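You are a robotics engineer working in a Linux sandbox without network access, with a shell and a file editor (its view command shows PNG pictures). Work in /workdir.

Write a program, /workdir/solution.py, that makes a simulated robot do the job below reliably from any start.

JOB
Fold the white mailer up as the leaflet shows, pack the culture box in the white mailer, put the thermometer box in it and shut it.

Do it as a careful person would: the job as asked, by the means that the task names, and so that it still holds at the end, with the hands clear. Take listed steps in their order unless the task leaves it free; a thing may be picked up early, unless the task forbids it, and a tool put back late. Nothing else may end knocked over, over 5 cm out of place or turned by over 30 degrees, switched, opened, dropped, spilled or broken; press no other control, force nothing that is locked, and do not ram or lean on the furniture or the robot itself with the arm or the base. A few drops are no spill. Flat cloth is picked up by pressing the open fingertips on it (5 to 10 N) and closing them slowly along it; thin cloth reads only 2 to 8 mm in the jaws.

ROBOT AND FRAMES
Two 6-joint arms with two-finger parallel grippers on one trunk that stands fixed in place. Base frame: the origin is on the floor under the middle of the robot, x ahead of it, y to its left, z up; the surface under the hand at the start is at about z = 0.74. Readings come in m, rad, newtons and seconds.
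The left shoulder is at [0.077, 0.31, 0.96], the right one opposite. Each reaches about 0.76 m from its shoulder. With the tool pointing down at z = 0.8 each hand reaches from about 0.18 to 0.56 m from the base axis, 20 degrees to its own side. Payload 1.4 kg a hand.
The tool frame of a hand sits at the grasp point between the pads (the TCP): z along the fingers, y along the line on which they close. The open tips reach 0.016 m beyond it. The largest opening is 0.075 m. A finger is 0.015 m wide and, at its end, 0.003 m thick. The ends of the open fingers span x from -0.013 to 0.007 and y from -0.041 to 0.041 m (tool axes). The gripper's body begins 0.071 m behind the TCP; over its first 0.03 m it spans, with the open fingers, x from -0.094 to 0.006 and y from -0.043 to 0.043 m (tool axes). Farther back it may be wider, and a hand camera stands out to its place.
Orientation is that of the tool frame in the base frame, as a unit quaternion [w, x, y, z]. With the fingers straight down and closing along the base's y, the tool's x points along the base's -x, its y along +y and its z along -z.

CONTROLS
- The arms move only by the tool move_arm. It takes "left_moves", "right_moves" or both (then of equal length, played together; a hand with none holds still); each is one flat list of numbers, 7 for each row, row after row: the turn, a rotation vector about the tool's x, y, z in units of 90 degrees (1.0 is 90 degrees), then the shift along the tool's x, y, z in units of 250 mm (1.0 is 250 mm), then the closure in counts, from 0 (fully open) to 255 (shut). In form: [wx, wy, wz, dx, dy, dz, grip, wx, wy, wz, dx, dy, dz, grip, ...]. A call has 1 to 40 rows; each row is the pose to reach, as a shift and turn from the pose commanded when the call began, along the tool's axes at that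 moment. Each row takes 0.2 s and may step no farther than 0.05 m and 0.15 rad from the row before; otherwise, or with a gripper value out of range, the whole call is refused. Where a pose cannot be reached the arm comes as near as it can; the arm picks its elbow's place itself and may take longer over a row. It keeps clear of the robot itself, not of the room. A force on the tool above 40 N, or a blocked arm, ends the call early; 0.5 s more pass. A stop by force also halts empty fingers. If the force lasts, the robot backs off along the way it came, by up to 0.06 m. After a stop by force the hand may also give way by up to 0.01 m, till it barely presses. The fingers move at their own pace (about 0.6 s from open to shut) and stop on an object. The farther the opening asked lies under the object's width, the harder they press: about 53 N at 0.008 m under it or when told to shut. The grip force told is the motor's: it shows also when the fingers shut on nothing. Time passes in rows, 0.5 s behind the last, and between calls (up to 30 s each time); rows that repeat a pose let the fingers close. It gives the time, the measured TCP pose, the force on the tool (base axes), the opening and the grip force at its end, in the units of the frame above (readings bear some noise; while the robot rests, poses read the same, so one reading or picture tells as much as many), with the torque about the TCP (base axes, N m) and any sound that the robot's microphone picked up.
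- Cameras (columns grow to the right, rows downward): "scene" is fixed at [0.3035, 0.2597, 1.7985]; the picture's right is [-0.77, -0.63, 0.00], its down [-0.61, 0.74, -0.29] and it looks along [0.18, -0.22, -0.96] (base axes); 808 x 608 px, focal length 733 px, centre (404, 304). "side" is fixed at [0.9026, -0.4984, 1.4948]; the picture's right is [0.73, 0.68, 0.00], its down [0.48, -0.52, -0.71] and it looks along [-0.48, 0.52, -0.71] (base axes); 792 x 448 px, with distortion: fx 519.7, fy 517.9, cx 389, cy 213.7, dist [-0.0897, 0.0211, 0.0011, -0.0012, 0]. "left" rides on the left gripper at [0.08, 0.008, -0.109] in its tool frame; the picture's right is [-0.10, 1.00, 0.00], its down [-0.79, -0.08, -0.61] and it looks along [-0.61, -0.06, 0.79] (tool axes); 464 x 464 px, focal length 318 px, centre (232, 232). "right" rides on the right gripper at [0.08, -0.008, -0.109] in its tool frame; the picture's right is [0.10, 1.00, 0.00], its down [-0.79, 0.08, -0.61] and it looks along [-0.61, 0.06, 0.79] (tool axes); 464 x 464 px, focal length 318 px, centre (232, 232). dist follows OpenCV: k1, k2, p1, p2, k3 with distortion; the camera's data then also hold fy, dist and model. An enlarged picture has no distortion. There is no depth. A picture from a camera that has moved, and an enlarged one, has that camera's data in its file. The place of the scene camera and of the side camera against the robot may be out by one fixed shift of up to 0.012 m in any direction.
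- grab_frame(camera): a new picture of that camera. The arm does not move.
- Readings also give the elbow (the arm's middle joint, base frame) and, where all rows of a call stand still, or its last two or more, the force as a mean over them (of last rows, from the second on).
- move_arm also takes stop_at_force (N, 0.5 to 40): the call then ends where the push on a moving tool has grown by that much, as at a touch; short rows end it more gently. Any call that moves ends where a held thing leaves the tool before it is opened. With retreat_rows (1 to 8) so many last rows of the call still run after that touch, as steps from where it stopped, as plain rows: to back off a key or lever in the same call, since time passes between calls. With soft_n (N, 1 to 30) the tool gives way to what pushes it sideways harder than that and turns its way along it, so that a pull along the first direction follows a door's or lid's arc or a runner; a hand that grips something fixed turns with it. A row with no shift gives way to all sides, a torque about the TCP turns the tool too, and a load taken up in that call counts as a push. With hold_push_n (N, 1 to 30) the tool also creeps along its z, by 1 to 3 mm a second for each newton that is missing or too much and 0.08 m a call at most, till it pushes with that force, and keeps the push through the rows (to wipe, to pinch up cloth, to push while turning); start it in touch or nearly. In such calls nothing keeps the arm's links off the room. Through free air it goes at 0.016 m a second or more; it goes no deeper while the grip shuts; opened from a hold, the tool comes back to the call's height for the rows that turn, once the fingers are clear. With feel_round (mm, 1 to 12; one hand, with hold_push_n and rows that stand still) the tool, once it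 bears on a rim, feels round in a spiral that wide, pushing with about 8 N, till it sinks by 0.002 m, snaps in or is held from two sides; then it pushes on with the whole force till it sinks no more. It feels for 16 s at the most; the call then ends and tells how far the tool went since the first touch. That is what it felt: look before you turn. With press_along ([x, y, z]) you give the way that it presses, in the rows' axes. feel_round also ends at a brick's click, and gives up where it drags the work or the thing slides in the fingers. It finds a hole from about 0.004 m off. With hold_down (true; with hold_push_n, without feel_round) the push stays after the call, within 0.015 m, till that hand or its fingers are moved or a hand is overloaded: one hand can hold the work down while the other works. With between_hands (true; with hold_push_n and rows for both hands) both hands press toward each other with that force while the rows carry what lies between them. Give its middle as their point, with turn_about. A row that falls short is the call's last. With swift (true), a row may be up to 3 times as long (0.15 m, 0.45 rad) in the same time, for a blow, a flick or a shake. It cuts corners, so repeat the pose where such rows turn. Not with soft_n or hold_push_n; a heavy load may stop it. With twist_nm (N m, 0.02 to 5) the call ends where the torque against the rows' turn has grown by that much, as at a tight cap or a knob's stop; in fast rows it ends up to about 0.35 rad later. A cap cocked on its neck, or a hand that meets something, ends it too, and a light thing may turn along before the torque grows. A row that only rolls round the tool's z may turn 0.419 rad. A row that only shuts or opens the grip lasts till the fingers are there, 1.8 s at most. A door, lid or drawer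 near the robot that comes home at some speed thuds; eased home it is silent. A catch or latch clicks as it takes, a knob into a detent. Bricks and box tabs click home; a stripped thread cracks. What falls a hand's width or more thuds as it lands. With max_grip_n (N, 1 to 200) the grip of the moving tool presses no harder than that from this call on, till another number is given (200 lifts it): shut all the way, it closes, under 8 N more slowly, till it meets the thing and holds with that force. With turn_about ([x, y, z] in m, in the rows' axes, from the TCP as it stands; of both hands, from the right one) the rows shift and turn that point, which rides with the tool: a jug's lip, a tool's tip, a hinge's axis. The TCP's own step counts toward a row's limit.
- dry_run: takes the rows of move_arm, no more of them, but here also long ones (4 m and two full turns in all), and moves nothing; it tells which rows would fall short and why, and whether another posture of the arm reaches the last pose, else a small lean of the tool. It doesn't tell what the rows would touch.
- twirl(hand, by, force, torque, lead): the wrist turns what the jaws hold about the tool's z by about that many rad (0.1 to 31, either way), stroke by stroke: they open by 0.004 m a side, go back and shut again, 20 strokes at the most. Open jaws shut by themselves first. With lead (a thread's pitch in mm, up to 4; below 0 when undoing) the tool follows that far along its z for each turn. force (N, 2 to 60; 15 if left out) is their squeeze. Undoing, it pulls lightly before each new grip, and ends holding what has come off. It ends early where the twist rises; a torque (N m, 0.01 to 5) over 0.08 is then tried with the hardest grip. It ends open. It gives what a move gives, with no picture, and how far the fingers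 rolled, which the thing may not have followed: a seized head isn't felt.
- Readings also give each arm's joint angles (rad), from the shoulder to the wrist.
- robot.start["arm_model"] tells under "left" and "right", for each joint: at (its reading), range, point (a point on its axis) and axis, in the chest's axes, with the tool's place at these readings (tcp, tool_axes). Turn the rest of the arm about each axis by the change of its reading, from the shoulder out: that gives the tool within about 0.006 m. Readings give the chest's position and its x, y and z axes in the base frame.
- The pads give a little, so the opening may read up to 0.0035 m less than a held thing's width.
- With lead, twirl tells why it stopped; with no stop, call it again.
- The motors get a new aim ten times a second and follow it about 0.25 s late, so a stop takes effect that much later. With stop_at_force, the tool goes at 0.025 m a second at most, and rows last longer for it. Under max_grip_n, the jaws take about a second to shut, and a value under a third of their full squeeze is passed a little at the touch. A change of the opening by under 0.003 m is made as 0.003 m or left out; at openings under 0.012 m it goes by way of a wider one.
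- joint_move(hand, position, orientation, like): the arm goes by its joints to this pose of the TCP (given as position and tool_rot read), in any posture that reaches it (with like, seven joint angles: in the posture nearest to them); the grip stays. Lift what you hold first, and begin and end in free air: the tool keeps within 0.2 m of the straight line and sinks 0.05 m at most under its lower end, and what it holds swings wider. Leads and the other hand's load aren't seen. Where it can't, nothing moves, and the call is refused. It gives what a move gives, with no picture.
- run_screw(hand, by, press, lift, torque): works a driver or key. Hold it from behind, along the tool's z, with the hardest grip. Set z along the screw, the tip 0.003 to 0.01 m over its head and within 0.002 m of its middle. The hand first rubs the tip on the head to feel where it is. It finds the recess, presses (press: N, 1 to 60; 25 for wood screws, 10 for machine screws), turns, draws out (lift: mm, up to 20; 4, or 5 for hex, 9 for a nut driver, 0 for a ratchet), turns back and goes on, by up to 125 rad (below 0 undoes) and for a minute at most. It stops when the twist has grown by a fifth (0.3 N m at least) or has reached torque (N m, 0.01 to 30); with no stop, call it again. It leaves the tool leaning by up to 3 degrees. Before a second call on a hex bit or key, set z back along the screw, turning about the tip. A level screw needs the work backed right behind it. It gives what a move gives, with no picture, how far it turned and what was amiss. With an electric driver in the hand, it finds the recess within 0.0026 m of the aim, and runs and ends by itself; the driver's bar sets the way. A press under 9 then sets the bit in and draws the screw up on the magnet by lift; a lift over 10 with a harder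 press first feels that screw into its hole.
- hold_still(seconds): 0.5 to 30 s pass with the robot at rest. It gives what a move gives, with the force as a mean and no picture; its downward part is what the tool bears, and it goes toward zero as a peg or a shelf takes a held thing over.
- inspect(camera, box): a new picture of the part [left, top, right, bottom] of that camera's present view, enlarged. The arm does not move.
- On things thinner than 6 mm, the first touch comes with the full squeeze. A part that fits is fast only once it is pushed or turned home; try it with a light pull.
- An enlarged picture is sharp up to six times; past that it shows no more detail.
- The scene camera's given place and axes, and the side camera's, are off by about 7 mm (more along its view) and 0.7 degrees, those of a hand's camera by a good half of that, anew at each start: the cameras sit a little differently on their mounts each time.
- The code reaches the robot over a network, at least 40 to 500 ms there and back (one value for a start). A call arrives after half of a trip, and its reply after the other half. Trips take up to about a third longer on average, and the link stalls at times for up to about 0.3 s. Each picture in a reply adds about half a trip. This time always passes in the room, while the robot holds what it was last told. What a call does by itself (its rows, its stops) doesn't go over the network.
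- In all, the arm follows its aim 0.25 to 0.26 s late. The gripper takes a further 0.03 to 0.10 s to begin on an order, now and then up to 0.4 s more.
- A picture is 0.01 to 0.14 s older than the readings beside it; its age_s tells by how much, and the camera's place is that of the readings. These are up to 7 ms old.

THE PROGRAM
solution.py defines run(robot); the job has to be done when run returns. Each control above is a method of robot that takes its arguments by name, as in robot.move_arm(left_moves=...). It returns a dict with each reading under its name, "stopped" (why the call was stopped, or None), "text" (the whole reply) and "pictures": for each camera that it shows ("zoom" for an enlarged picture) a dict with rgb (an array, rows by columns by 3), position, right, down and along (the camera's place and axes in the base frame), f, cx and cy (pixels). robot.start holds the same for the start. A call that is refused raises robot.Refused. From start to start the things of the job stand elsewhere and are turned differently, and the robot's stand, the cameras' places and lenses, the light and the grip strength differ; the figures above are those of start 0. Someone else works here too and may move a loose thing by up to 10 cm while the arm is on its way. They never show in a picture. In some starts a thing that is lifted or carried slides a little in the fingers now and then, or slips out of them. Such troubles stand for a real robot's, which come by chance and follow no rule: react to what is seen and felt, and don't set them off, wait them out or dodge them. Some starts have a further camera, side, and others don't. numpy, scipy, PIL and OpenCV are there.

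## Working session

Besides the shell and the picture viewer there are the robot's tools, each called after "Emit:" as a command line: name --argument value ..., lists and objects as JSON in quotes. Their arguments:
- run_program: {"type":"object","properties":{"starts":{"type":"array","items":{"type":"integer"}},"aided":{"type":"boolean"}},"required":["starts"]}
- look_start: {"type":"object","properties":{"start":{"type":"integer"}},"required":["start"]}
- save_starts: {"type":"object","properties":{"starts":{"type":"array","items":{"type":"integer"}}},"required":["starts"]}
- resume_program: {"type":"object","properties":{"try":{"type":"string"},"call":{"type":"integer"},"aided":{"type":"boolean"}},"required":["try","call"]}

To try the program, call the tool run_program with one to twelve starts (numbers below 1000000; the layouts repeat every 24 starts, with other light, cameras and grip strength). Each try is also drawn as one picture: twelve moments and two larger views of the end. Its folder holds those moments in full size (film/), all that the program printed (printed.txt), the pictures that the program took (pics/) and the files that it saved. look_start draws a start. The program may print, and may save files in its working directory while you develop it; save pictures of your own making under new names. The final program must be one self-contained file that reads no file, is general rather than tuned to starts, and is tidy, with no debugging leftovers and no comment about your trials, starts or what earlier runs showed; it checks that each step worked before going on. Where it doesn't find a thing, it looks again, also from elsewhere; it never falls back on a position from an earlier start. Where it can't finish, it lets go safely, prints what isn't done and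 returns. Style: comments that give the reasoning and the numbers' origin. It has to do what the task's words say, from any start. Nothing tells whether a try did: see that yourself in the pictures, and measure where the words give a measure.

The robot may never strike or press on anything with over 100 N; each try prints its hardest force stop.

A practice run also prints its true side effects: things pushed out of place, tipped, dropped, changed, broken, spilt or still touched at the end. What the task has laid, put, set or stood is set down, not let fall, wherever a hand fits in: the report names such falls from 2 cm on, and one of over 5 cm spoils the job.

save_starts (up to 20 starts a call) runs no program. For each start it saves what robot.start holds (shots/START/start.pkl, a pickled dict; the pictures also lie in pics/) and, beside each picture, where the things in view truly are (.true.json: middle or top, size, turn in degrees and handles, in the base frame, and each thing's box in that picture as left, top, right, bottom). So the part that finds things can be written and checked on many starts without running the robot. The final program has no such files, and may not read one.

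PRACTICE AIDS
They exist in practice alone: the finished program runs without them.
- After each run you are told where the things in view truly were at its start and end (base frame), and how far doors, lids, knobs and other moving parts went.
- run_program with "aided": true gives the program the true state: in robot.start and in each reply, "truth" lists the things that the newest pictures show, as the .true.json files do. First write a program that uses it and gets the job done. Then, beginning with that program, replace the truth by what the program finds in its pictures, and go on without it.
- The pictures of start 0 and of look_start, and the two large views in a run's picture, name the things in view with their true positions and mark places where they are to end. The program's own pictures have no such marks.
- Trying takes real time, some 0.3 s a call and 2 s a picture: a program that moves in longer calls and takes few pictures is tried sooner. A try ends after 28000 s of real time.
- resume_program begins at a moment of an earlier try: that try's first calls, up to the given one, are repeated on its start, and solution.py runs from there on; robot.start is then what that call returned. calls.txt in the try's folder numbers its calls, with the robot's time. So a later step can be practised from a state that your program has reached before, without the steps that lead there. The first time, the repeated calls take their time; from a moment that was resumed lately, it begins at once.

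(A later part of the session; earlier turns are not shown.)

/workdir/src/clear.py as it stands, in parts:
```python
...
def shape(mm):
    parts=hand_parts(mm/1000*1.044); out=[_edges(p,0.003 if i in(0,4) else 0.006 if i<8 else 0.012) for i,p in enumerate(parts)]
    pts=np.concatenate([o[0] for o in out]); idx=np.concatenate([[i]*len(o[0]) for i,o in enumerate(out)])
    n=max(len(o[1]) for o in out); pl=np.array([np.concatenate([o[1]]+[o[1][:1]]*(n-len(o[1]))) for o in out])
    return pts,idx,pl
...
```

Emit:
run_program --starts '[247,249,251,252]' --aided true

```text
start 247: the program ran to its end; ended at 533 s after 260 calls; force stops 0; side effects: none; picture: runs/096_start247/film.png
truly, at the start (base frame, m): white mailer middle [0.457, 0.112, 0.741], turned 6.0 degrees; culture box middle [0.291, 0.469, 0.749], turned -3.0 degrees; white mailer inside top [0.457, 0.116, 0.743], turned 6.0 degrees; thermometer box middle [0.39, -0.296, 0.749], turned -170.0 degrees; white mailer left front ear middle [0.34, 0.007, 0.741], turned to -0.0 degrees (shut 90.0, open 0.0); white mailer left lid wing middle [0.322, 0.284, 0.741], turned to 0.0 degrees (shut 90.0, open 0.0); white mailer left back ear middle [0.32, 0.19, 0.741], turned to 0.0 degrees (shut 90.0, open 0.0); white mailer left inner wall middle [0.254, 0.09, 0.741], turned to 0.0 degrees (shut 90.0, open 0.0); white mailer left wall top middle [0.288, 0.094, 0.741], turned to 0.0 degrees (shut 90.0, open 0.0); white mailer left outer wall middle [0.323, 0.098, 0.741], turned to 0.0 degrees (shut 90.0, open 0.0); white mailer lid middle [0.437, 0.296, 0.741], turned to -0.0 degrees (shut 90.0, open 0.0); white mailer back wall middle [0.447, 0.205, 0.741], turned to -0.0 degrees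 (shut 90.0, open 0.0); white mailer front wall middle [0.467, 0.02, 0.741], turned to 0.0 degrees (shut 90.0, open 0.0); white mailer tuck flap middle [0.428, 0.383, 0.741], turned to -0.0 degrees (shut 90.0, open 0.0); white mailer right lid wing middle [0.552, 0.309, 0.741], turned to 0.0 degrees (shut 90.0, open 0.0); white mailer right back ear middle [0.574, 0.217, 0.741], turned to 0.0 degrees (shut 90.0, open 0.0)
truly, at the end (base frame, m): white mailer middle [0.364, 0.009, 0.742], turned -96.0 degrees; culture box middle [0.318, 0.498, 0.749], turned -28.0 degrees; white mailer inside top [0.368, 0.009, 0.743], turned -96.0 degrees; thermometer box middle [0.381, -0.397, 0.749], turned -180.0 degrees; white mailer right inner wall middle [0.344, -0.194, 0.742], turned to 0.0 degrees (shut 90.0, open 0.0); white mailer left inner wall middle [0.383, 0.212, 0.742], turned to 0.0 degrees (shut 90.0, open 0.0)
truly, parts that move: white mailer left front ear turns from 90 (shut) to 0 (open) degrees: -0 at the start, -0 to -0 on the way, 0 at the end; white mailer left lid wing turns from 90 (shut) to 0 (open) degrees: 0 at the start, 0 to 0 on the way, 0 at the end; white mailer left back ear turns from 90 (shut) to 0 (open) degrees: 0 at the start, 0 to 0 on the way, 0 at the end; white mailer left inner wall turns from 90 (shut) to 0 (open) degrees: 0 at the start, 0 to 0 on the way, 0 at the end; white mailer left wall top turns from 90 (shut) to 0 (open) degrees: 0 at the start, 0 to 0 on the way, 0 at the end; white mailer left outer wall turns from 90 (shut) to 0 (open) degrees: 0 at the start, 0 to 0 on the way, 0 at the end; white mailer lid turns from 90 (shut) to 0 (open) degrees: -0 at the start, -0 to -0 on the way, 0 at the end; white mailer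 back wall turns from 90 (shut) to 0 (open) degrees: -0 at the start, -0 to -0 on the way, -0 at the end
's body; short by 0.011 m and 0.087 rad)"]
While laying the blank out: right hand out of reach, approached as far as the arm can
call 165 TEXT ["right hand out of reach, approached as far as the arm can: row 22 (row 22: the arm would meet the robot's body; short by 0.008 m and 0.07 rad)"]
While laying the blank out: right hand out of reach, approached as far as the arm can
call 175 TEXT ["right hand out of reach, approached as far as the arm can: row 22 (row 22: the arm would meet the robot's body; short by 0.009 m and 0.087 rad)"]
While laying the blank out: right hand out of reach, approached as far as the arm can
call 185 TEXT ["right hand out of reach, approached as far as the arm can: row 22 (row 22: the arm would meet the robot's body; short by 0.009 m and 0.07 rad)"]
While laying the blank out: right hand out of reach, approached as far as the arm can
call 195 TEXT ["right hand out of reach, approached as far as the arm can: row 22 (row 22: the arm would meet the robot's body; short by 0.011 m and 0.087 rad)"]
While laying the blank out: right hand out of reach, approached as far as the arm can
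call 205 TEXT ["right hand out of reach, approached as far as the arm can: row 22 (row 22: the arm would meet the robot's body; short by 0.006 m and 0.052 rad)"]
While laying the blank out: right hand out of reach, approached as far as the arm can
call 215 TEXT ["right hand out of reach, approached as far as the arm can: row 22 (row 22: the arm would meet the robot's body; short by 0.008 m and 0.07 rad)"]
While laying the blank out: right hand out of reach, approached as far as the arm can
call 225 TEXT ["right hand out of reach, approached as far as the arm can: row 22 (row 22: the arm would meet the robot's body; short by 0.007 m and 0.07 rad)"]
While laying the blank out: right hand out of reach, approached as far as the arm can
call 235 TEXT ["right hand out of reach, approached as far as the arm can: row 22 (row 22: the arm would meet the robot's body; short by 0.01 m and 0.087 rad)"]
While laying the blank out: right hand out of reach, approached as far as the arm can
call 245 TEXT ["right hand out of reach, approached as far as the arm can: row 22 (row 22: the arm would meet the robot's body; short by 0.009 m and 0.07 rad)"]
While laying the blank out: right hand out of reach, approached as far as the arm can
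STOPPED in laying the work out : laying the blank out did not come right in 16 tries ['lay_out:67', 'push_into_place:70', 'step:55', 'need:138']

start 249: the program ran to its end; ended at 1167 s after 648 calls; force stops 0; side effects: none; picture: runs/096_start249/film.png
truly, at the start (base frame, m): white mailer middle [0.457, -0.094, 0.741], turned -22.0 degrees; culture box middle [0.388, 0.249, 0.749], turned 65.0 degrees; white mailer inside top [0.459, -0.09, 0.743], turned -22.0 degrees; thermometer box middle [0.485, -0.437, 0.749], turned 103.0 degrees; white mailer left back ear middle [0.374, 0.039, 0.741], turned to 0.0 degrees (shut 90.0, open 0.0); white mailer left wall top middle [0.3, -0.03, 0.741], turned to 0.0 degrees (shut 90.0, open 0.0); white mailer left inner wall middle [0.268, -0.017, 0.741], turned to 0.0 degrees (shut 90.0, open 0.0); white mailer left lid wing middle [0.42, 0.121, 0.741], turned to 0.0 degrees (shut 90.0, open 0.0); white mailer left outer wall middle [0.332, -0.043, 0.741], turned to 0.0 degrees (shut 90.0, open 0.0); white mailer back wall middle [0.492, -0.008, 0.741], turned to -0.0 degrees (shut 90.0, open 0.0); white mailer lid middle [0.527, 0.077, 0.741], turned to -0.0 degrees (shut 90.0, open 0.0); white mailer left front ear middle [0.305, -0.131, 0.741], turned to -0.0 degrees (shut 90.0, open 0.0); white mailer tuck flap middle [0.56, 0.158, 0.741], turned to -0.0 degrees (shut 90.0, open 0.0); white mailer front wall middle [0.422, -0.18, 0.741], turned to 0.0 degrees (shut 90.0, open 0.0); white mailer right lid wing middle [0.634, 0.034, 0.741], turned to 0.0 degrees (shut 90.0, open 0.0); white mailer right back ear middle [0.61, -0.057, 0.741], turned to 0.0 degrees (shut 90.0, open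 0.0)
truly, at the end (base frame, m): white mailer middle [0.387, -0.024, 0.741], turned -93.0 degrees; culture box middle [0.413, 0.014, 0.752], turned -92.0 degrees; white mailer inside top [0.391, -0.024, 0.743], turned -93.0 degrees; thermometer box middle [0.37, -0.032, 0.752], turned -91.0 degrees
truly, parts that move: white mailer left back ear turns from 90 (shut) to 0 (open) degrees: 0 at the start, -44.3 to 165 on the way, 89.6 at the end; white mailer left wall top turns from 90 (shut) to 0 (open) degrees: 0 at the start, -0.3 to 98.4 on the way, 80.8 at the end; white mailer left inner wall turns from 90 (shut) to 0 (open) degrees: 0 at the start, 0 to 108.6 on the way, 98.5 at the end; white mailer left lid wing turns from 90 (shut) to 0 (open) degrees: 0 at the start, 0 to 172 on the way, 91.7 at the end; white mailer left outer wall turns from 90 (shut) to 0 (open) degrees: 0 at the start, -0.1 to 90.4 on the way, 89.6 at the end; white mailer back wall turns from 90 (shut) to 0 (open) degrees: -0 at the start, -0 to 152 on the way, 91.1 at the end; white mailer lid turns from 90 (shut) to 0 (open) degrees: -0 at the start, -1.8 to 91.1 on the way, 91.1 at the end; white mailer left front ear turns from 90 (shut) to 0 (open) degrees: -0 at the start, -77.3 to 165.3 on the way, 89.5 at the end
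left 9 views 0.71
right 10 views 0.72
checkpoint survey call 51 t 95.4
  box 1 cultu left 304 1.00 at 0.393,0.248,64 M[-190.3  291.8]
  box 2 therm right 220 1.00 at 0.491,-0.437,102 M[ 155.4 -308.4]
  box 3 cultu left 300 1.00 at 0.392,0.248,65 M[-191.4  291.4]
  box 4 cultu left 296 1.00 at 0.400,0.418,-0 M[-246.7  451.6]
  push r k10 195/4 -> 0.365,-0.019,-53.1 err 7,-2,-1.5
  push r k23 82/3 -> 0.333,0.023,-63.6 err 7,-3,0.8
  push l k87 105/2 -> 0.365,0.007,-81.8 err 2,13,-1.6
  push l k85 22/2 -> 0.365,-0.013,-83.6 err -3,1,-0.9
  push l k65 45/1 -> 0.385,-0.007,-91.2 err 4,-7,-0.4
look 5 c129 | 1.00 moved -0,0,0.0 
checkpoint laid call 129 t 250.7
look 6 c141 | 0.99 moved -0,1,-0.0 front=16
look 7 c173 | 0.98 moved 2,4,2.1 front=86 feR=-38 feL=-38
look 8 c185 | 0.98 moved 1,1,-0.1 wR=21
look 9 c207 | 0.96 moved 0,0,-0.0 back=32
look 10 c235 | 0.95 moved 1,-1,-0.2 back=89 beR=-19 beL=-21
checkpoint walls call 235 t 453.2
look 11 c288 | 0.96 moved 1,0,0.3 front=86 back=76 feR=72 beR=87
look 12 c341 | 0.95 moved -0,0,-0.2 back=73 feL=91 beL=89
checkpoint ears call 341 t 628.5
look 13 c353 | 0.95 moved 3,0,0.2 iR=14 feR=89
call 389 TEXT ['heard: click, click']
look 14 c399 | 0.89 moved 0,1,0.5 back=88 wR=-2
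look 15 c411 | 0.90 moved -3,0,-0.2 iL=13
call 439 TEXT ['heard: click, click']
look 16 c449 | 0.85 moved 0,-0,-0.2 
checkpoint sides call 449 t 819.2
  box 17 cultu left 296 1.00 at 0.398,0.418,180 M[-428.7   10.1]
look 20 c463 | 0.74 moved -0,-0,-0.0 
look 21 c473 | 0.85 moved 0,1,-0.1 
  box 22 cultu right 296 1.00 at 0.419,0.031,90 M[-41.8  24.8]
checkpoint cult call 477 t 869.0
  box 23 therm right 328 1.00 at 0.492,-0.437,103 M[427.1  90.3]
look 26 c491 | 0.82 moved 0,-0,0.1 
look 27 c499 | 0.82 moved 2,-8,-2.8 
  box 28 therm left 360 1.00 at 0.371,-0.026,90 M[ 13.1 -16.1]
checkpoint therm call 503 t 920.2
tuck 107 r [ -8.6  22.6 171.8] miss [-0.6  1.  -2.4] F [-0.4  0.4  6.3] w 0.0 41.6
look 29 c526 | 0.77 moved 2,-0,-0.7 back=96 lid=-10
look 30 c556 | 0.77 moved -0,-0,0.5 back=93 lid=-7 wR=92
look 31 c586 | 0.78 moved 0,-1,-0.4 wL=90
checkpoint flaps call 586 t 1059.4
While shutting the lid: the right hand is held up
look 32 c616 | 0.54 moved 4,-0,0.1 back=96 lid=-14 tuck=61 wL=88(92!)
pressed r [  1.4 -41.5  63. ] miss [ 6.4  0.1 -1.2] F [ 1.4 -1.3 17.5] w 74.8 0.2
look 33 c647 | 0.86 moved 2,1,-0.0 back=91 lid=91 tuck=90 wL=88(92!)
checkpoint shut call 648 t 1166.6

start 251: the program ran to its end; ended at 454 s after 245 calls; force stops 0; side effects: none; picture: runs/096_start251/film.png
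truly, at the start (base frame, m): white mailer middle [0.462, -0.045, 0.741], turned -16.0 degrees; culture box middle [0.305, 0.386, 0.749], turned -20.0 degrees; white mailer inside top [0.463, -0.041, 0.743], turned -16.0 degrees; thermometer box middle [0.49, -0.423, 0.749], turned 136.0 degrees; white mailer left front ear middle [0.315, -0.098, 0.741], turned to -0.0 degrees (shut 90.0, open 0.0); white mailer front wall middle [0.437, -0.134, 0.741], turned to 0.0 degrees (shut 90.0, open 0.0); white mailer left outer wall middle [0.332, -0.008, 0.741], turned to 0.0 degrees (shut 90.0, open 0.0); white mailer left wall top middle [0.299, 0.002, 0.741], turned to 0.0 degrees (shut 90.0, open 0.0); white mailer left inner wall middle [0.266, 0.011, 0.741], turned to 0.0 degrees (shut 90.0, open 0.0); white mailer right front ear middle [0.56, -0.168, 0.741], turned to -0.0 degrees (shut 90.0, open 0.0); white mailer left back ear middle [0.365, 0.078, 0.741], turned to 0.0 degrees (shut 90.0, open 0.0); white mailer right outer wall middle [0.592, -0.081, 0.741], turned to 0.0 degrees (shut 90.0, open 0.0); white mailer back wall middle [0.488, 0.045, 0.741], turned to -0.0 degrees (shut 90.0, open 0.0); white mailer right wall top middle [0.626, -0.091, 0.741], turned to 0.0 degrees (shut 90.0, open 0.0); white mailer left lid wing middle [0.402, 0.165, 0.741], turned to 0.0 degrees (shut 90.0, open 0.0); white mailer right inner wall middle [0.659, -0.1, 0.741], turned to 0.0 degrees (shut 90.0, open 0.0)
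truly, at the end (base frame, m): white mailer middle [0.347, -0.019, 0.742], turned -74.0 degrees; culture box middle [0.321, 0.433, 0.749], turned -29.0 degrees; white mailer inside top [0.35, -0.018, 0.743], turned -74.0 degrees; thermometer box middle [0.49, -0.423, 0.749], turned 136.0 degrees; white mailer left inner wall middle [0.289, 0.177, 0.742], turned to 0.0 degrees (shut 90.0, open 0.0)
truly, parts that move: white mailer left front ear turns from 90 (shut) to 0 (open) degrees: -0 at the start, -0 to -0 on the way, 0 at the end; white mailer front wall turns from 90 (shut) to 0 (open) degrees: 0 at the start, 0 to 0 on the way, 0 at the end; white mailer left outer wall turns from 90 (shut) to 0 (open) degrees: 0 at the start, 0 to 0 on the way, 0 at the end; white mailer left wall top turns from 90 (shut) to 0 (open) degrees: 0 at the start, 0 to 0 on the way, 0 at the end; white mailer left inner wall turns from 90 (shut) to 0 (open) degrees: 0 at the start, 0 to 0 on the way, 0 at the end; white mailer right front ear turns from 90 (shut) to 0 (open) degrees: -0 at the start, -0 to -0 on the way, 0 at the end; white mailer left back ear turns from 90 (shut) to 0 (open) degrees: 0 at the start, 0 to 0 on the way, 0 at the end; white mailer right outer wall turns from 90 (shut) to 0 (open) degrees: 0 at the start, 0 to 0 on the way, 0 at the end
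uld meet the robot's body; short by 0.006 m and 0.07 rad)"]
While laying the blank out: left hand out of reach, approached as far as the arm can
call 150 TEXT ["left hand out of reach, approached as far as the arm can: row 20 (row 20: the arm would meet the robot's body; short by 0.006 m and 0.07 rad)"]
While laying the blank out: left hand out of reach, approached as far as the arm can
call 160 TEXT ["left hand out of reach, approached as far as the arm can: row 20 (row 20: the arm would meet the robot's body; short by 0.003 m and 0.035 rad)"]
While laying the blank out: left hand out of reach, approached as far as the arm can
call 170 TEXT ["left hand out of reach, approached as far as the arm can: row 20 (row 20: the arm would meet the robot's body; short by 0.005 m and 0.052 rad)"]
While laying the blank out: left hand out of reach, approached as far as the arm can
call 180 TEXT ["left hand out of reach, approached as far as the arm can: row 20 (row 20: the arm would meet the robot's body; short by 0.005 m and 0.052 rad)"]
While laying the blank out: left hand out of reach, approached as far as the arm can
call 190 TEXT ["left hand out of reach, approached as far as the arm can: row 20 (row 20: the arm would meet the robot's body; short by 0.004 m and 0.052 rad)"]
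While laying the blank out: left hand out of reach, approached as far as the arm can
call 200 TEXT ["left hand out of reach, approached as far as the arm can: row 20 (row 20: the arm would meet the robot's body; short by 0.006 m and 0.07 rad)"]
While laying the blank out: left hand out of reach, approached as far as the arm can
call 210 TEXT ["left hand out of reach, approached as far as the arm can: row 20 (row 20: the arm would meet the robot's body; short by 0.005 m and 0.07 rad)"]
While laying the blank out: left hand out of reach, approached as far as the arm can
call 220 TEXT ["left hand out of reach, approached as far as the arm can: row 20 (row 20: the arm would meet the robot's body; short by 0.007 m and 0.087 rad)"]
While laying the blank out: left hand out of reach, approached as far as the arm can
call 230 TEXT ["left hand out of reach, approached as far as the arm can: row 20 (row 20: the arm would meet the robot's body; short by 0.006 m and 0.07 rad)"]
While laying the blank out: left hand out of reach, approached as far as the arm can
STOPPED in laying the work out : laying the blank out did not come right in 16 tries ['lay_out:67', 'push_into_place:70', 'step:55', 'need:138']

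start 252: the program ran to its end; ended at 1376 s after 712 calls; force stops 0; side effects: none; picture: runs/096_start252/film.png
truly, at the start (base frame, m): white mailer middle [0.395, 0.006, 0.741], turned -90.0 degrees; culture box middle [0.415, 0.314, 0.749], turned 2.0 degrees; white mailer inside top [0.399, 0.006, 0.743], turned -90.0 degrees; thermometer box middle [0.505, -0.293, 0.749], turned -89.0 degrees; white mailer right front ear middle [0.304, -0.122, 0.741], turned to -0.0 degrees (shut 90.0, open 0.0); white mailer right outer wall middle [0.396, -0.129, 0.741], turned to 0.0 degrees (shut 90.0, open 0.0); white mailer right wall top middle [0.396, -0.164, 0.741], turned to 0.0 degrees (shut 90.0, open 0.0); white mailer right inner wall middle [0.396, -0.198, 0.741], turned to 0.0 degrees (shut 90.0, open 0.0); white mailer front wall middle [0.303, 0.005, 0.741], turned to 0.0 degrees (shut 90.0, open 0.0); white mailer left front ear middle [0.303, 0.133, 0.741], turned to -0.0 degrees (shut 90.0, open 0.0); white mailer right back ear middle [0.487, -0.121, 0.741], turned to 0.0 degrees (shut 90.0, open 0.0); white mailer back wall middle [0.488, 0.006, 0.741], turned to -0.0 degrees (shut 90.0, open 0.0); white mailer left outer wall middle [0.395, 0.141, 0.741], turned to 0.0 degrees (shut 90.0, open 0.0); white mailer left wall top middle [0.395, 0.176, 0.741], turned to 0.0 degrees (shut 90.0, open 0.0); white mailer left inner wall middle [0.394, 0.21, 0.741], turned to 0.0 degrees (shut 90.0, open 0.0); white mailer right lid wing middle [0.581, -0.109, 0.741], turned to 0.0 degrees (shut 90.0, open 0.0)
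truly, at the end (base frame, m): white mailer middle [0.381, -0.017, 0.741], turned -93.0 degrees; culture box middle [0.417, 0.03, 0.752], turned -93.0 degrees; white mailer inside top [0.385, -0.018, 0.743], turned -93.0 degrees; thermometer box middle [0.37, -0.01, 0.752], turned -90.0 degrees; white mailer right wall top middle [0.375, -0.117, 0.805], turned to 80.5 degrees (shut 90.0, open 0.0); white mailer left wall top middle [0.387, 0.083, 0.805], turned to 81.5 degrees (shut 90.0, open 0.0); white mailer right lid wing middle [0.373, -0.108, 0.789], turned to 93.1 degrees (shut 90.0, open 0.0); white mailer right front ear middle [0.341, -0.115, 0.772], turned to 89.6 degrees (shut 90.0, open 0.0); white mailer right outer wall middle [0.375, -0.121, 0.773], turned to 89.6 degrees (shut 90.0, open 0.0); white mailer left lid wing middle [0.383, 0.073, 0.789], turned to 93.0 degrees (shut 90.0, open 0.0); white mailer left front ear middle [0.353, 0.084, 0.772], turned to 89.6 degrees (shut 90.0, open 0.0); white mailer right inner wall middle [0.375, -0.114, 0.775], turned to 98.8 degrees (shut 90.0, open 0.0); white mailer left outer wall middle [0.387, 0.086, 0.773], turned to 89.6 degrees (shut 90.0, open 0.0); white mailer left inner wall middle [0.387, 0.079, 0.775], turned to 97.8 degrees (shut 90.0, open 0.0); white mailer right back ear middle [0.409, -0.119, 0.771], turned to 89.6 degrees (shut 90.0, open 0.0); white mailer left back ear middle [0.42, 0.081, 0.771], turned to 89.6 degrees (shut 90.0, open 0.0)
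truly, parts that move: white mailer right front ear turns from 90 (shut) to 0 (open) degrees: -0 at the start, -78.6 to 167.3 on the way, 89.6 at the end; white mailer right outer wall turns from 90 (shut) to 0 (open) degrees: 0 at the start, -0.1 to 90.4 on the way, 89.6 at the end; white mailer right wall top turns from 90 (shut) to 0 (open) degrees: 0 at the start, -0.1 to 98.7 on the way, 80.5 at the end; white mailer right inner wall turns from 90 (shut) to 0 (open) degrees: 0 at the start, 0 to 110.7 on the way, 98.8 at the end; white mailer front wall turns from 90 (shut) to 0 (open) degrees: 0 at the start, 0 to 161.3 on the way, 89.8 at the end; white mailer left front ear turns from 90 (shut) to 0 (open) degrees: -0 at the start, -78.6 to 165.3 on the way, 89.6 at the end; white mailer right back ear turns from 90 (shut) to 0 (open) degrees: 0 at the start, -40.7 to 161.7 on the way, 89.6 at the end; white mailer back wall turns from 90 (shut) to 0 (open) degrees: -0 at the start, -0.1 to 152.3 on the way, 91.1 at the end
 1.00 at 0.414,0.320,3 M[-308.7   22.1]
  box 4 cultu left 268 1.00 at 0.418,0.419,-0 M[-408.    28.4]
  box 5 therm right 292 1.00 at 0.512,-0.287,92 M[299.4 110.3]
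  box 6 therm right 368 1.00 at 0.519,-0.381,28 M[393.5 115.5]
  push r k28 22/2 -> 0.388,0.016,-93.6 err -1,-0,-1.0
look 7 c104 | 0.99 moved 0,0,0.0 
checkpoint laid call 104 t 221.1
look 8 c116 | 1.00 moved -0,-0,-0.0 front=22
look 9 c147 | 0.99 moved 0,-0,0.2 front=89 feR=-41 feL=-41
look 10 c159 | 0.99 moved 1,1,-0.1 wR=18
look 11 c183 | 0.98 moved -0,0,0.0 back=33
look 12 c210 | 0.97 moved 0,-0,-0.0 front=85 back=89 beR=-19 wR=16 beL=-22
checkpoint walls call 210 t 442.5
look 13 c263 | 0.97 moved 1,-0,0.1 front=90 back=77 feR=77 beR=90 wR=20
look 14 c317 | 0.95 moved -2,-0,-0.2 back=72 feL=93 beL=91
checkpoint ears call 317 t 636.8
look 15 c331 | 0.95 moved 2,0,0.1 iR=13 feR=86
call 369 TEXT ['heard: click, click']
look 16 c379 | 0.87 moved 0,1,0.4 back=90 wR=-3
look 17 c393 | 0.88 moved -2,0,0.1 iL=14
call 424 TEXT ['heard: click, click']
look 18 c434 | 0.84 moved 0,-0,-0.4 
checkpoint sides call 434 t 857.2
  box 19 cultu left 304 1.00 at 0.415,0.419,-0 M[-404.7    1.6]
look 22 c448 | 0.71 moved -0,0,-0.1 
look 23 c457 | 0.84 moved -0,1,-0.0 
  box 24 cultu right 296 1.00 at 0.415,0.053,86 M[-38.6  22.9]
checkpoint cult call 461 t 912.2
  box 25 therm right 312 1.00 at 0.517,-0.382,28 M[388.9 152.8]
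look 28 c479 | 0.80 moved 0,-0,0.0 
look 29 c488 | 0.84 moved 18,-15,-3.4 
  box 30 therm left 319 1.00 at 0.364,0.002,86 M[-2.9 -9.6]
checkpoint therm call 492 t 970.1
look 31 c505 | 0.83 moved -1,-2,-0.6 
tuck 114 r [ -7.1  26.4 167.8] miss [ 0.9  2.5 -1.4] F [ 0.  -0.5  5.2] w 0.0 35.9
look 32 c531 | 0.84 moved 0,2,-1.1 back=96 lid=-7 wR=-4
look 33 c562 | 0.83 moved -0,-0,0.5 back=93 wR=93
look 34 c595 | 0.83 moved -0,-0,-0.3 wL=91
checkpoint flaps call 595 t 1157.7
While shutting the lid: the right hand is held up
look 35 c616 | 0.65 moved 5,1,-0.4 back=95 lid=-1 tuck=73 wR=89(93!)
While shutting the lid: the right hand is held up
look 36 c642 | 0.67 moved 7,2,-0.3 lid=11 tuck=65 wR=86(93!)
pressed r [ -1.9 -28.8  77.7] miss [ 3.1 12.8 13.5] F [ 3.6 -1.5 20.8] w 74.9 0.0
look 37 c675 | 0.83 moved 1,0,0.0 back=91 lid=91 tuck=90 wR=86(93!)
pressed r [  0.7 -34.7  77.1] miss [ 5.7  6.9 12.9] F [ 4.3 -4.4 25.4] w 74.5 0.1
look 38 c708 | 0.83 moved 1,-0,-0.3 wR=86(93!)
STOPPED in shutting the lid : shutting the lid did not come right in 4 tries ['close:132', 'fold:85', 'step:55', 'need:138']
```

```bash
cd /workdir; awk '$1>=478 && $1<=507' runs/096_start252/trace.txt | cut -c1-170; echo; awk '$1>=596' runs/096_start252/trace.txt | cut -c1-150
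```

```text
480 pack231 r[19,-26,23] m[3,1,1] p[0,0,0] F[0,-0,1] w31/13 | 
481 pack231 r[18,-26,22] m[2,1,0] p[0,0,0] F[1,1,0] w31/13 | lid=-1 iL=98 X=372 Y=-7 yaw=-98
482 set_down174 r[20,-25,9] m[4,-1,-0] p[0,0,-2] F[1,-0,8] w31/13 | 
483 set_down178 r[20,-25,8] m[3,-1,-2] p[0,0,0] F[0,-0,2] w39/0 | 
484 pack233 r[48,-26,82] m[-1,3,2] p[0,0,0] F[-1,2,-1] w39/0 | 
485 pack234 r[242,-44,170] m[2,1,-0] p[0,0,0] F[-1,-0,-1] w74/0 | 
489 peer_in239 l[-61,-27,130] m[-1,-2,-0] p[0,0,0] F[1,2,1] w74/0 | 
490 peer_in240 l[-61,-24,130] m[-1,1,0] p[0,0,0] F[1,2,1] w74/0 | 
492 peer_in242 l[-243,-45,170] m[-3,0,-0] p[0,0,0] F[1,-3,-1] w74/0 | 
493 hold_front25 r[90,-66,87] m[1,-2,2] p[0,0,0] F[-1,2,-0] w36/0 | 
494 hold_front26 r[51,-64,22] m[3,0,0] p[0,0,0] F[2,-1,2] w36/0 | 
495 hold_front26 r[51,-64,22] m[3,0,0] p[0,0,0] F[2,-1,1] w36/0 | 
496 hold_front26 r[51,-64,22] m[3,0,0] p[0,0,0] F[1,-1,2] w36/0 | 
497 hold_front27 r[51,-61,23] m[3,0,1] p[0,0,0] F[0,-1,2] w2/52 | 
498 hold_front31 r[51,-61,23] m[3,0,1] p[0,0,0] F[1,-2,1] w2/52 | 
499 drag_mailer105 r[50,-64,23] m[2,-2,1] p[0,0,0] F[1,-3,1] w2/52 | X=381 Y=-4 yaw=-91
500 leave_front36 r[50,-65,22] m[2,-2,-0] p[0,0,0] F[0,2,-1] w24/0 | 
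501 leave184 r[87,-60,87] m[-2,3,2] p[0,0,0] F[-1,-1,-2] w24/0 | 
502 leave185 r[242,-45,170] m[2,0,-0] p[0,0,0] F[-0,-2,-2] w74/0 | 
506 fold_tuck26 l[-165,56,127] m[-2,0,-0] p[0,0,0] F[0,-3,0] w44/0 | 
507 fold_tuck27 l[-80,53,102] m[-3,-3,1] p[0,0,0] F[-1,-0,1] w44/0 | 

596 shut_lid109 l[-128,-6,112] m[-2,-3,1] p[0,0,0] F[-1,-2,0] w0/38 | 
597 shut_lid110 l[-107,-3,75] m[-2,-0,1] p[0,0,0] F[-0,-0,1] w0/38 | 
598 shut_lid111 l[-106,-8,59] m[-5,-5,-8] p[4,-0,-24] F[-4,1,27] w0/38 | 
599 shut_lid116 r[26,80,222] m[-0,-1,1] p[0,0,0] F[1,-4,-1] w75/0 | 
600 shut_lid117 r[-2,81,157] m[3,-0,-2] p[0,0,0] F[0,1,1] w75/0 | 
601 shut_lid118 r[-2,54,156] m[3,-1,-4] p[-0,-1,-0] F[-2,5,-0] w75/0 | lid=6
602 shut_lid118 r[-1,30,150] m[4,5,-3] p[-0,-2,-0] F[-0,7,-0] w75/0 | back=91 lid=20
603 shut_lid118 r[-2,17,146] m[3,18,8] p[-0,-3,-1] F[4,2,3] w75/1 | lid=26 tuck=62
604 shut_lid118 r[-2,16,146] m[3,18,8] p[-1,-3,-2] F[4,1,4] w75/0 | 
605 shut_lid121 r[-2,20,152] m[3,19,17] p[-0,-1,-1] F[2,4,5] w70/10 | lid=20 tuck=76
606 shut_lid121 r[-1,19,152] m[4,18,17] p[-1,-1,-4] F[3,3,6] w69/11 | 
607 shut_lid121 r[-2,25,149] m[3,23,18] p[-1,1,-5] F[3,2,6] w60/9 | lid=17 tuck=100
608 withdraw19 r[-2,-1,142] m[-0,-2,-2] p[0,0,0] F[-2,1,-0] w75/0 | lid=15 tuck=64
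609 leave184 r[29,-8,205] m[-1,3,-0] p[0,0,0] F[-1,-0,-1] w75/0 | lid=12
610 leave185 r[241,-42,170] m[1,3,0] p[0,0,0] F[0,1,1] w75/0 | 
611 withdraw19 l[-105,-8,62] m[-0,-0,3] p[0,0,0] F[-3,1,7] w20/0 | Y=-9
612 leave184 l[-138,-4,124] m[-0,3,3] p[0,0,0] F[1,-1,-2] w20/0 | 
613 leave185 l[-243,-46,171] m[-3,-1,1] p[0,0,0] F[-1,2,-1] w75/0 | 
617 shut_lid109 l[-126,-3,113] m[-1,-0,2] p[0,0,0] F[-0,-3,1] w0/40 | 
618 shut_lid110 l[-106,-4,75] m[-2,-1,1] p[0,0,0] F[-0,0,1] w0/40 | 
619 shut_lid111 l[-106,-8,58] m[-5,-5,-9] p[4,0,-24] F[-4,2,27] w0/40 | 
620 shut_lid116 r[26,73,223] m[-1,0,0] p[0,0,0] F[2,-2,-2] w75/0 | 
621 shut_lid117 r[5,64,161] m[10,-8,1] p[0,0,0] F[1,-0,3] w75/0 | lid=15 tuck=100
622 shut_lid118 r[-2,42,157] m[3,-7,-2] p[0,-1,-0] F[-2,4,2] w75/0 | lid=20 tuck=92
623 shut_lid118 r[-3,25,150] m[2,3,-2] p[-0,-1,-1] F[-1,5,1] w75/0 | lid=24 tuck=64
624 shut_lid118 r[-3,12,145] m[2,14,7] p[-0,-2,-1] F[5,0,2] w75/0 | lid=31 tuck=62
625 shut_lid118 r[-3,12,145] m[2,13,7] p[-1,-3,-2] F[4,-1,3] w75/0 | 
626 shut_lid118 r[-3,11,145] m[2,13,7] p[-1,-3,-2] F[4,0,4] w75/1 | 
627 shut_lid118 r[-3,11,145] m[2,12,7] p[-1,-3,-2] F[3,1,4] w75/0 | 
628 shut_lid121 r[-3,13,150] m[2,12,15] p[0,-1,-1] F[2,3,6] w69/13 | lid=24 tuck=80
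629 shut_lid121 r[-3,15,151] m[2,14,16] p[-1,-1,-4] F[3,2,6] w68/9 | tuck=82
630 shut_lid121 r[-2,21,145] m[3,19,14] p[-1,2,-5] F[2,3,6] w59/8 | lid=22 tuck=105
631 shut_lid121 r[-3,21,139] m[2,22,15] p[-1,3,-6] F[-0,2,6] w49/9 | lid=23 tuck=123
632 shut_lid121 r[-3,7,129] m[2,20,21] p[-1,3,-5] F[1,2,6] w49/12 | lid=35 tuck=125
633 shut_lid121 r[-3,1,119] m[2,22,23] p[-1,3,-5] F[3,-0,9] w46/9 | lid=43 tuck=129
634 withdraw19 r[-3,-12,106] m[1,2,0] p[0,0,0] F[0,2,1] w66/0 | lid=37 tuck=73
635 leave184 r[25,-52,158] m[-2,3,6] p[0,0,0] F[-2,2,0] w66/0 | lid=21
636 leave185 r[242,-43,168] m[2,2,-2] p[0,0,0] F[-1,-2,-1] w75/0 | 
637 withdraw19 l[-105,-8,61] m[0,-1,2] p[0,0,0] F[-2,0,6] w20/0 | X=382 Y=-16
638 leave184 l[-136,-4,120] m[2,2,0] p[0,0,0] F[0,0,-2] w20/0 | 
639 leave185 l[-241,-46,171] m[-1,-1,1] p[0,0,0] F[-0,3,-0] w75/0 | 
643 shut_lid109 l[-127,-3,111] m[-2,-0,1] p[0,0,0] F[-1,-2,1] w0/37 | 
644 shut_lid110 l[-107,-3,73] m[-3,-0,-1] p[0,0,0] F[-0,0,1] w0/37 | 
645 shut_lid110 l[-107,-3,73] m[-2,0,-1] p[0,0,0] F[1,0,1] w0/37 | 
646 shut_lid111 l[-105,-9,59] m[-4,-6,-8] p[4,0,-24] F[-5,2,27] w0/37 | 
647 shut_lid116 r[26,51,225] m[-1,-1,2] p[0,0,0] F[1,-3,-1] w75/0 | 
648 shut_lid117 r[-0,48,162] m[5,-4,1] p[0,0,0] F[2,0,3] w75/0 | lid=23 tuck=87
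649 shut_lid118 r[-2,23,151] m[3,-4,-3] p[-0,-1,-0] F[-2,4,0] w75/0 | lid=25 tuck=73
650 shut_lid118 r[-4,1,137] m[1,3,-0] p[-0,-2,-1] F[1,-1,1] w75/0 | lid=40
651 shut_lid118 r[-4,1,137] m[1,2,-1] p[-0,-2,-1] F[2,-0,0] w75/0 | 
652 shut_lid121 r[-6,2,138] m[-1,1,4] p[-0,-1,-1] F[-1,4,2] w54/0 | 
653 shut_lid121 r[-4,4,130] m[1,1,-1] p[-0,2,-3] F[-2,1,2] w46/0 | lid=44 tuck=100
654 shut_lid121 r[-2,-1,122] m[3,0,-2] p[-0,3,-3] F[-1,-1,2] w40/1 | lid=50 tuck=117
655 shut_lid121 r[-2,-9,112] m[3,4,3] p[-0,4,-3] F[-1,-0,2] w40/0 | lid=56 tuck=122
656 shut_lid121 r[-3,-8,113] m[2,5,4] p[-1,3,-3] F[-1,-1,2] w37/1 | tuck=125
657 shut_lid121 r[-4,-8,114] m[1,5,5] p[-1,3,-4] F[-0,-1,2] w37/2 | 
658 shut_lid121 r[-3,-19,95] m[2,2,-1] p[-2,4,-5] F[0,-3,5] w37/3 | lid=70 tuck=120
659 shut_lid121 r[-3,-21,91] m[2,3,1] p[-2,3,-4] F[0,-0,3] w37/3 | lid=72
660 shut_lid121 r[-3,-20,91] m[2,3,1] p[-1,2,-4] F[1,0,3] w38/3 | 
661 shut_lid130 r[-3,-21,87] m[2,8,-1] p[0,-1,-3] F[0,-1,2] w75/0 | lid=76 tuck=101
662 shut_lid130 r[-3,-29,81] m[2,10,8] p[0,-1,-3] F[3,2,13] w75/0 | lid=81 tuck=98
663 shut_lid130 r[-3,-29,80] m[2,10,7] p[-1,-2,-5] F[2,2,14] w75/0 | 
664 shut_lid130 r[-3,-30,79] m[2,9,6] p[-2,-2,-6] F[4,1,13] w75/0 | 
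665 shut_lid130 r[-3,-30,79] m[2,12,14] p[-2,-1,-8] F[6,-1,21] w75/0 | 
666 shut_lid130 r[-3,-30,78] m[2,12,13] p[-2,-0,-9] F[6,-1,21] w75/0 | 
667 shut_lid132 r[-2,-29,78] m[3,13,13] p[0,0,-10] F[4,-1,21] w75/0 | 
668 shut_lid134 r[1,-37,89] m[6,5,-1] p[0,0,0] F[0,0,-2] w75/0 | 
669 leave184 r[11,-39,126] m[-3,3,1] p[0,0,0] F[-0,0,-0] w75/0 | 
670 leave185 r[242,-43,169] m[2,2,-1] p[0,0,0] F[-0,-1,-0] w75/0 | 
671 leave184 l[-120,-1,105] m[1,2,3] p[0,0,0] F[-0,-0,-2] w0/37 | 
672 leave185 l[-242,-45,170] m[-2,0,0] p[0,0,0] F[-0,3,-2] w75/0 | 
676 shut_lid109 l[-127,-5,112] m[-2,-2,1] p[0,0,0] F[-0,-2,-1] w0/34 | 
677 shut_lid110 l[-109,-4,74] m[-4,-1,-0] p[0,0,0] F[-1,0,1] w0/34 | 
678 shut_lid110 l[-109,-4,74] m[-4,-1,-0] p[0,0,0] F[0,1,2] w0/34 | 
679 shut_lid110 l[-109,-4,74] m[-4,-1,-0] p[0,0,0] F[-0,1,2] w0/34 | 
680 shut_lid111 l[-107,-9,57] m[-6,-6,-10] p[4,0,-24] F[-4,1,26] w0/34 | 
681 shut_lid116 r[26,21,206] m[-0,-0,1] p[0,0,0] F[2,-3,-3] w75/0 | 
682 shut_lid117 r[-4,8,146] m[1,2,1] p[0,0,0] F[1,1,1] w75/0 | 
683 shut_lid118 r[-3,-0,138] m[2,1,-0] p[0,0,0] F[-3,3,0] w75/0 | 
684 shut_lid118 r[-4,0,138] m[1,2,-0] p[-0,-0,-0] F[-1,2,-0] w75/0 | 
685 shut_lid121 r[-1,-5,131] m[4,-6,-4] p[-0,-1,-1] F[-2,2,0] w57/0 | 
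686 shut_lid121 r[-2,15,131] m[3,12,-0] p[-0,2,-2] F[-1,2,-1] w48/0 | 
687 shut_lid121 r[-3,12,130] m[2,9,-0] p[-0,1,-1] F[-1,2,0] w48/0 | 
688 shut_lid121 r[-4,11,131] m[1,8,0] p[-0,0,-0] F[-1,3,-0] w48/0 | 
689 shut_lid121 r[-1,3,122] m[4,4,-2] p[0,1,-1] F[-2,2,-0] w41/0 | 
690 shut_lid121 r[-1,-10,109] m[4,4,-0] p[-0,1,-1] F[-1,2,0] w41/0 | 
691 shut_lid121 r[-6,-11,107] m[-1,10,12] p[-0,1,-1] F[1,-0,4] w40/0 | 
692 shut_lid121 r[-6,-14,105] m[-1,10,15] p[-1,1,-3] F[2,-2,10] w37/0 | 
693 shut_lid121 r[-6,-14,105] m[-1,10,15] p[-1,2,-5] F[3,-2,11] w37/0 | 
694 shut_lid130 r[-0,-32,81] m[5,-4,-7] p[-0,-1,-3] F[1,-1,1] w75/0 | 
695 shut_lid130 r[-1,-34,79] m[4,5,6] p[0,-1,-3] F[2,-1,13] w75/0 | 
696 shut_lid130 r[-0,-35,78] m[5,4,5] p[-1,-0,-5] F[3,0,15] w75/0 | 
697 shut_lid130 r[-1,-35,78] m[4,4,5] p[-2,-0,-7] F[5,-1,17] w75/0 | 
698 shut_lid130 r[-1,-35,78] m[4,7,14] p[-2,1,-8] F[6,-2,22] w74/0 | lid=82
699 shut_lid130 r[-0,-35,77] m[5,7,13] p[-2,1,-8] F[6,-5,23] w74/0 | 
700 shut_lid132 r[1,-35,77] m[6,7,13] p[-0,0,-10] F[4,-4,25] w74/0 | 
701 shut_lid134 r[-0,-37,88] m[5,5,-1] p[0,0,0] F[1,1,-1] w75/0 | 
702 leave184 r[11,-38,127] m[-2,4,3] p[0,0,0] F[-1,-1,-1] w75/0 | 
703 leave185 r[241,-45,168] m[1,0,-2] p[0,0,0] F[-1,-2,0] w75/0 | 
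704 leave184 l[-122,2,105] m[-1,5,3] p[0,0,0] F[0,-0,-3] w0/34 | 
705 leave185 l[-241,-44,171] m[-1,1,1] p[0,0,0] F[0,2,-0] w75/0 | 
709 withdraw19 l[-243,-47,172] m[-1,-1,1] p[0,0,0] F[-1,2,-0] w75/0 | 
710 withdraw26 l[-243,-45,171] m[-3,-0,1] p[0,0,0] F[1,-3,0] w75/0 | 
711 withdraw19 r[239,-43,169] m[0,0,0] p[0,0,0] F[-1,-2,-1] w75/0 | 
712 withdraw26 r[239,-43,169] m[-1,2,-1] p[0,0,0] F[-0,2,-1] w75/0 | 
```

View /workdir/runs/096_start252/look_038.jpg

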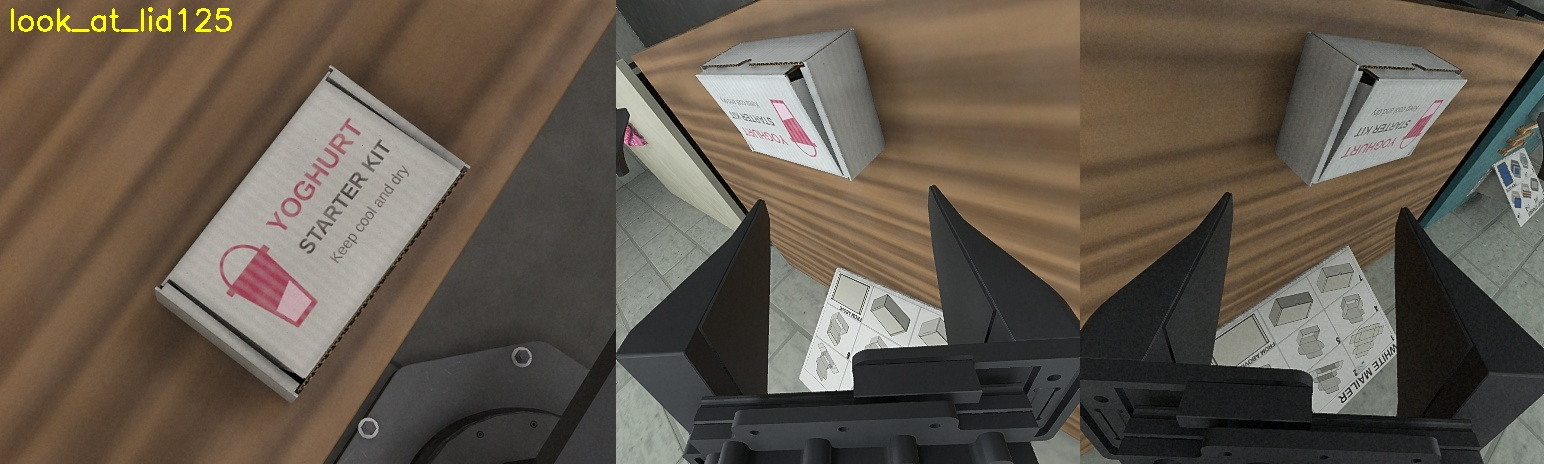

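```bash
cd /workdir && awk '$1>=446 && $1<=481' runs/096_start252/trace.txt | cut -c1-170; sed -n 478,486p runs/096_start252/calls.txt | cut -c1-200; grep -h -A4 "pack231 r" runs/096_start249/trace.txt runs/092*/trace.txt runs/089*/trace.txt | cut -c1-150; python - <<'EOF'
import cv2,numpy as np
r='/workdir/runs/096_start252/'
a=cv2.imread(r+'look_028.jpg'); b=cv2.imread(r+'look_029.jpg'); w=min(a.shape[1],b.shape[1])
cv2.imwrite('/workdir/v/a.png',np.vstack([a[:,:w],b[:,:w]]))
EOF
```

```text
449 pack231 l[-39,17,38] m[-5,-2,-2] p[0,0,0] F[1,0,1] w51/11 | 
450 pack231 l[-36,19,40] m[-1,0,0] p[0,0,0] F[-2,-2,1] w51/12 | 
451 set_down174 l[-37,21,16] m[-3,-5,-2] p[0,0,-2] F[-1,-2,7] w51/12 | 
452 set_down178 l[-36,23,17] m[-2,-3,-0] p[0,0,0] F[-0,-2,3] w59/0 | 
453 pack233 l[-66,1,84] m[1,1,1] p[0,0,0] F[2,2,-1] w59/0 | 
454 pack234 l[-243,-43,168] m[-3,2,-2] p[0,0,0] F[2,-2,-0] w74/0 | 
458 peer_in239 r[62,-28,130] m[2,-3,-0] p[0,0,0] F[2,-2,-0] w74/0 | 
459 peer_in240 r[63,-26,130] m[3,-1,0] p[0,0,0] F[2,-2,-1] w74/0 | 
461 peer_in242 r[242,-41,169] m[2,4,-1] p[0,0,0] F[-0,2,-0] w74/0 | 
462 pick124 r[392,146,66] m[-0,1,1] p[0,0,0] F[-1,-3,1] w58/0 | 
464 pick134 r[393,146,29] m[-1,1,4] p[0,0,0] F[0,0,2] w58/0 | 
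465 pick134 r[394,146,28] m[-0,1,3] p[0,0,0] F[-1,-1,1] w58/0 | 
466 pick134 r[394,146,28] m[-0,1,3] p[0,0,0] F[-1,-2,1] w58/0 | 
467 pick135 r[394,145,8] m[-1,1,3] p[0,0,0] F[0,-0,1] w58/0 | 
468 pick135 r[394,145,8] m[-1,1,3] p[0,0,0] F[0,0,1] w58/0 | 
469 pick135 r[394,145,8] m[-1,1,3] p[0,0,0] F[0,1,2] w58/0 | 
470 pick138 r[394,145,6] m[-1,0,1] p[0,0,0] F[0,1,0] w31/12 | 
471 carry168 r[393,143,14] m[-1,-1,-3] p[0,0,0] F[-1,-0,-3] w31/13 | 
472 carry169 r[218,-12,17] m[3,0,0] p[0,0,0] F[-0,3,-2] w31/13 | 
474 hoist206 r[216,-12,97] m[1,-0,-0] p[0,0,0] F[1,-0,-2] w31/12 | 
476 pack228 r[17,-19,98] m[1,1,0] p[0,0,0] F[2,-2,-1] w31/13 | 
480 pack231 r[19,-26,23] m[3,1,1] p[0,0,0] F[0,-0,1] w31/13 | 
481 pack231 r[18,-26,22] m[2,1,0] p[0,0,0] F[1,1,0] w31/13 | lid=-1 iL=98 X=372 Y=-7 yaw=-98
478 942.8 s grab_frame
479 943.2 s grab_frame
480 946.4 s move_arm
481 947.8 s move_arm
482 949.5 s move_arm
483 951.1 s move_arm
484 953.3 s move_arm
485 958.1 s move_arm
486 958.3 s inspect
492 pack231 r[18,-25,22] m[1,1,0] p[0,0,0] F[1,1,1] w31/14 | 
493 set_down174 r[19,-22,8] m[3,1,-1] p[0,0,-2] F[1,1,4] w31/14 | front=89 X=387 yaw=-91
494 set_down178 r[19,-22,8] m[2,1,-1] p[0,0,0] F[1,1,2] w39/0 | X=385 Y=-14
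495 pack233 r[49,-26,80] m[-1,1,0] p[0,0,0] F[-0,-1,-2] w39/0 | 
496 pack234 r[242,-45,168] m[2,-0,-2] p[0,0,0] F[-1,-2,-0] w75/0 | 
--
532 pack231 r[17,-20,96] m[2,-0,-2] p[0,0,0] F[1,-3,-1] w31/13 | 
536 pack234 r[17,-23,21] m[2,2,-1] p[0,0,0] F[0,1,1] w31/13 | 
537 pack234 r[17,-23,21] m[1,2,-1] p[0,0,0] F[-1,2,-0] w31/13 | 
538 pack234 r[17,-23,21] m[1,2,-1] p[0,0,0] F[-2,3,-1] w31/13 | 
539 set_down177 r[16,-19,8] m[0,3,-1] p[0,0,-2] F[-0,1,6] w31/14 | Y=-9
--
502 pack231 r[17,-18,99] m[-0,1,1] p[0,0,0] F[3,-3,-0] w31/13 | 
506 pack234 r[21,-23,21] m[3,0,-1] p[0,0,0] F[-0,1,1] w31/14 | 
507 pack234 r[21,-23,21] m[3,-0,-1] p[0,0,0] F[1,1,1] w31/13 | 
508 pack234 r[21,-23,21] m[3,-0,-1] p[0,0,0] F[0,1,1] w31/14 | 
509 set_down177 r[21,-21,7] m[4,-0,-2] p[0,0,-2] F[-0,1,3] w31/13 | X=395 Y=-4
--
496 pack231 r[18,-19,98] m[2,1,0] p[0,0,0] F[2,-2,-0] w31/14 | 
500 pack234 r[18,-23,23] m[3,1,1] p[0,0,0] F[0,0,1] w31/13 | 
501 pack234 r[18,-23,22] m[2,1,0] p[0,0,0] F[3,-2,0] w31/14 | 
502 set_down177 r[19,-21,8] m[3,0,-1] p[0,0,-2] F[0,0,2] w31/14 | X=384 Y=-2 yaw=-92
503 set_down181 r[18,-19,8] m[3,2,-1] p[0,0,0] F[0,1,4] w39/0 | 
--
595 pack231 r[17,-19,95] m[3,0,-2] p[0,0,0] F[2,-3,-0] w31/14 | 
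599 pack234 r[17,-23,20] m[3,2,-1] p[0,0,0] F[-0,-0,1] w31/15 | 
600 pack234 r[17,-24,20] m[3,1,-2] p[0,0,0] F[-2,3,-2] w31/14 | 
601 pack234 r[17,-23,20] m[3,1,-2] p[0,0,0] F[-0,1,-1] w31/15 | 
602 set_down177 r[17,-24,7] m[3,-2,-2] p[0,0,-2] F[1,1,2] w31/14 | X=388 Y=-9 yaw=-91
--
592 pack231 r[16,-20,97] m[-0,-1,-0] p[0,0,0] F[2,-3,-1] w31/12 | 
596 pack234 r[17,-24,21] m[2,0,-1] p[0,0,0] F[1,2,1] w31/12 | 
597 set_down177 r[18,-20,7] m[2,1,-2] p[0,0,-2] F[-0,1,3] w31/12 | 
598 set_down181 r[17,-18,8] m[1,3,-1] p[0,0,0] F[0,1,2] w39/0 | front=89 X=389 Y=-1
599 pack236 r[48,-24,79] m[-1,2,-0] p[0,0,0] F[-0,-1,-2] w39/0 | 
--
472 pack231 r[19,-20,97] m[3,0,-1] p[0,0,0] F[2,-2,-0] w31/12 | 
476 pack234 r[20,-23,22] m[4,1,0] p[0,0,0] F[-0,1,1] w31/12 | 
477 pack234 r[20,-23,22] m[4,1,0] p[0,0,0] F[0,0,1] w31/12 | 
478 pack234 r[20,-23,22] m[4,1,0] p[0,0,0] F[0,0,0] w31/12 | 
479 set_down177 r[19,-21,15] m[2,1,6] p[0,0,-2] F[2,-0,7] w31/11 | 
```

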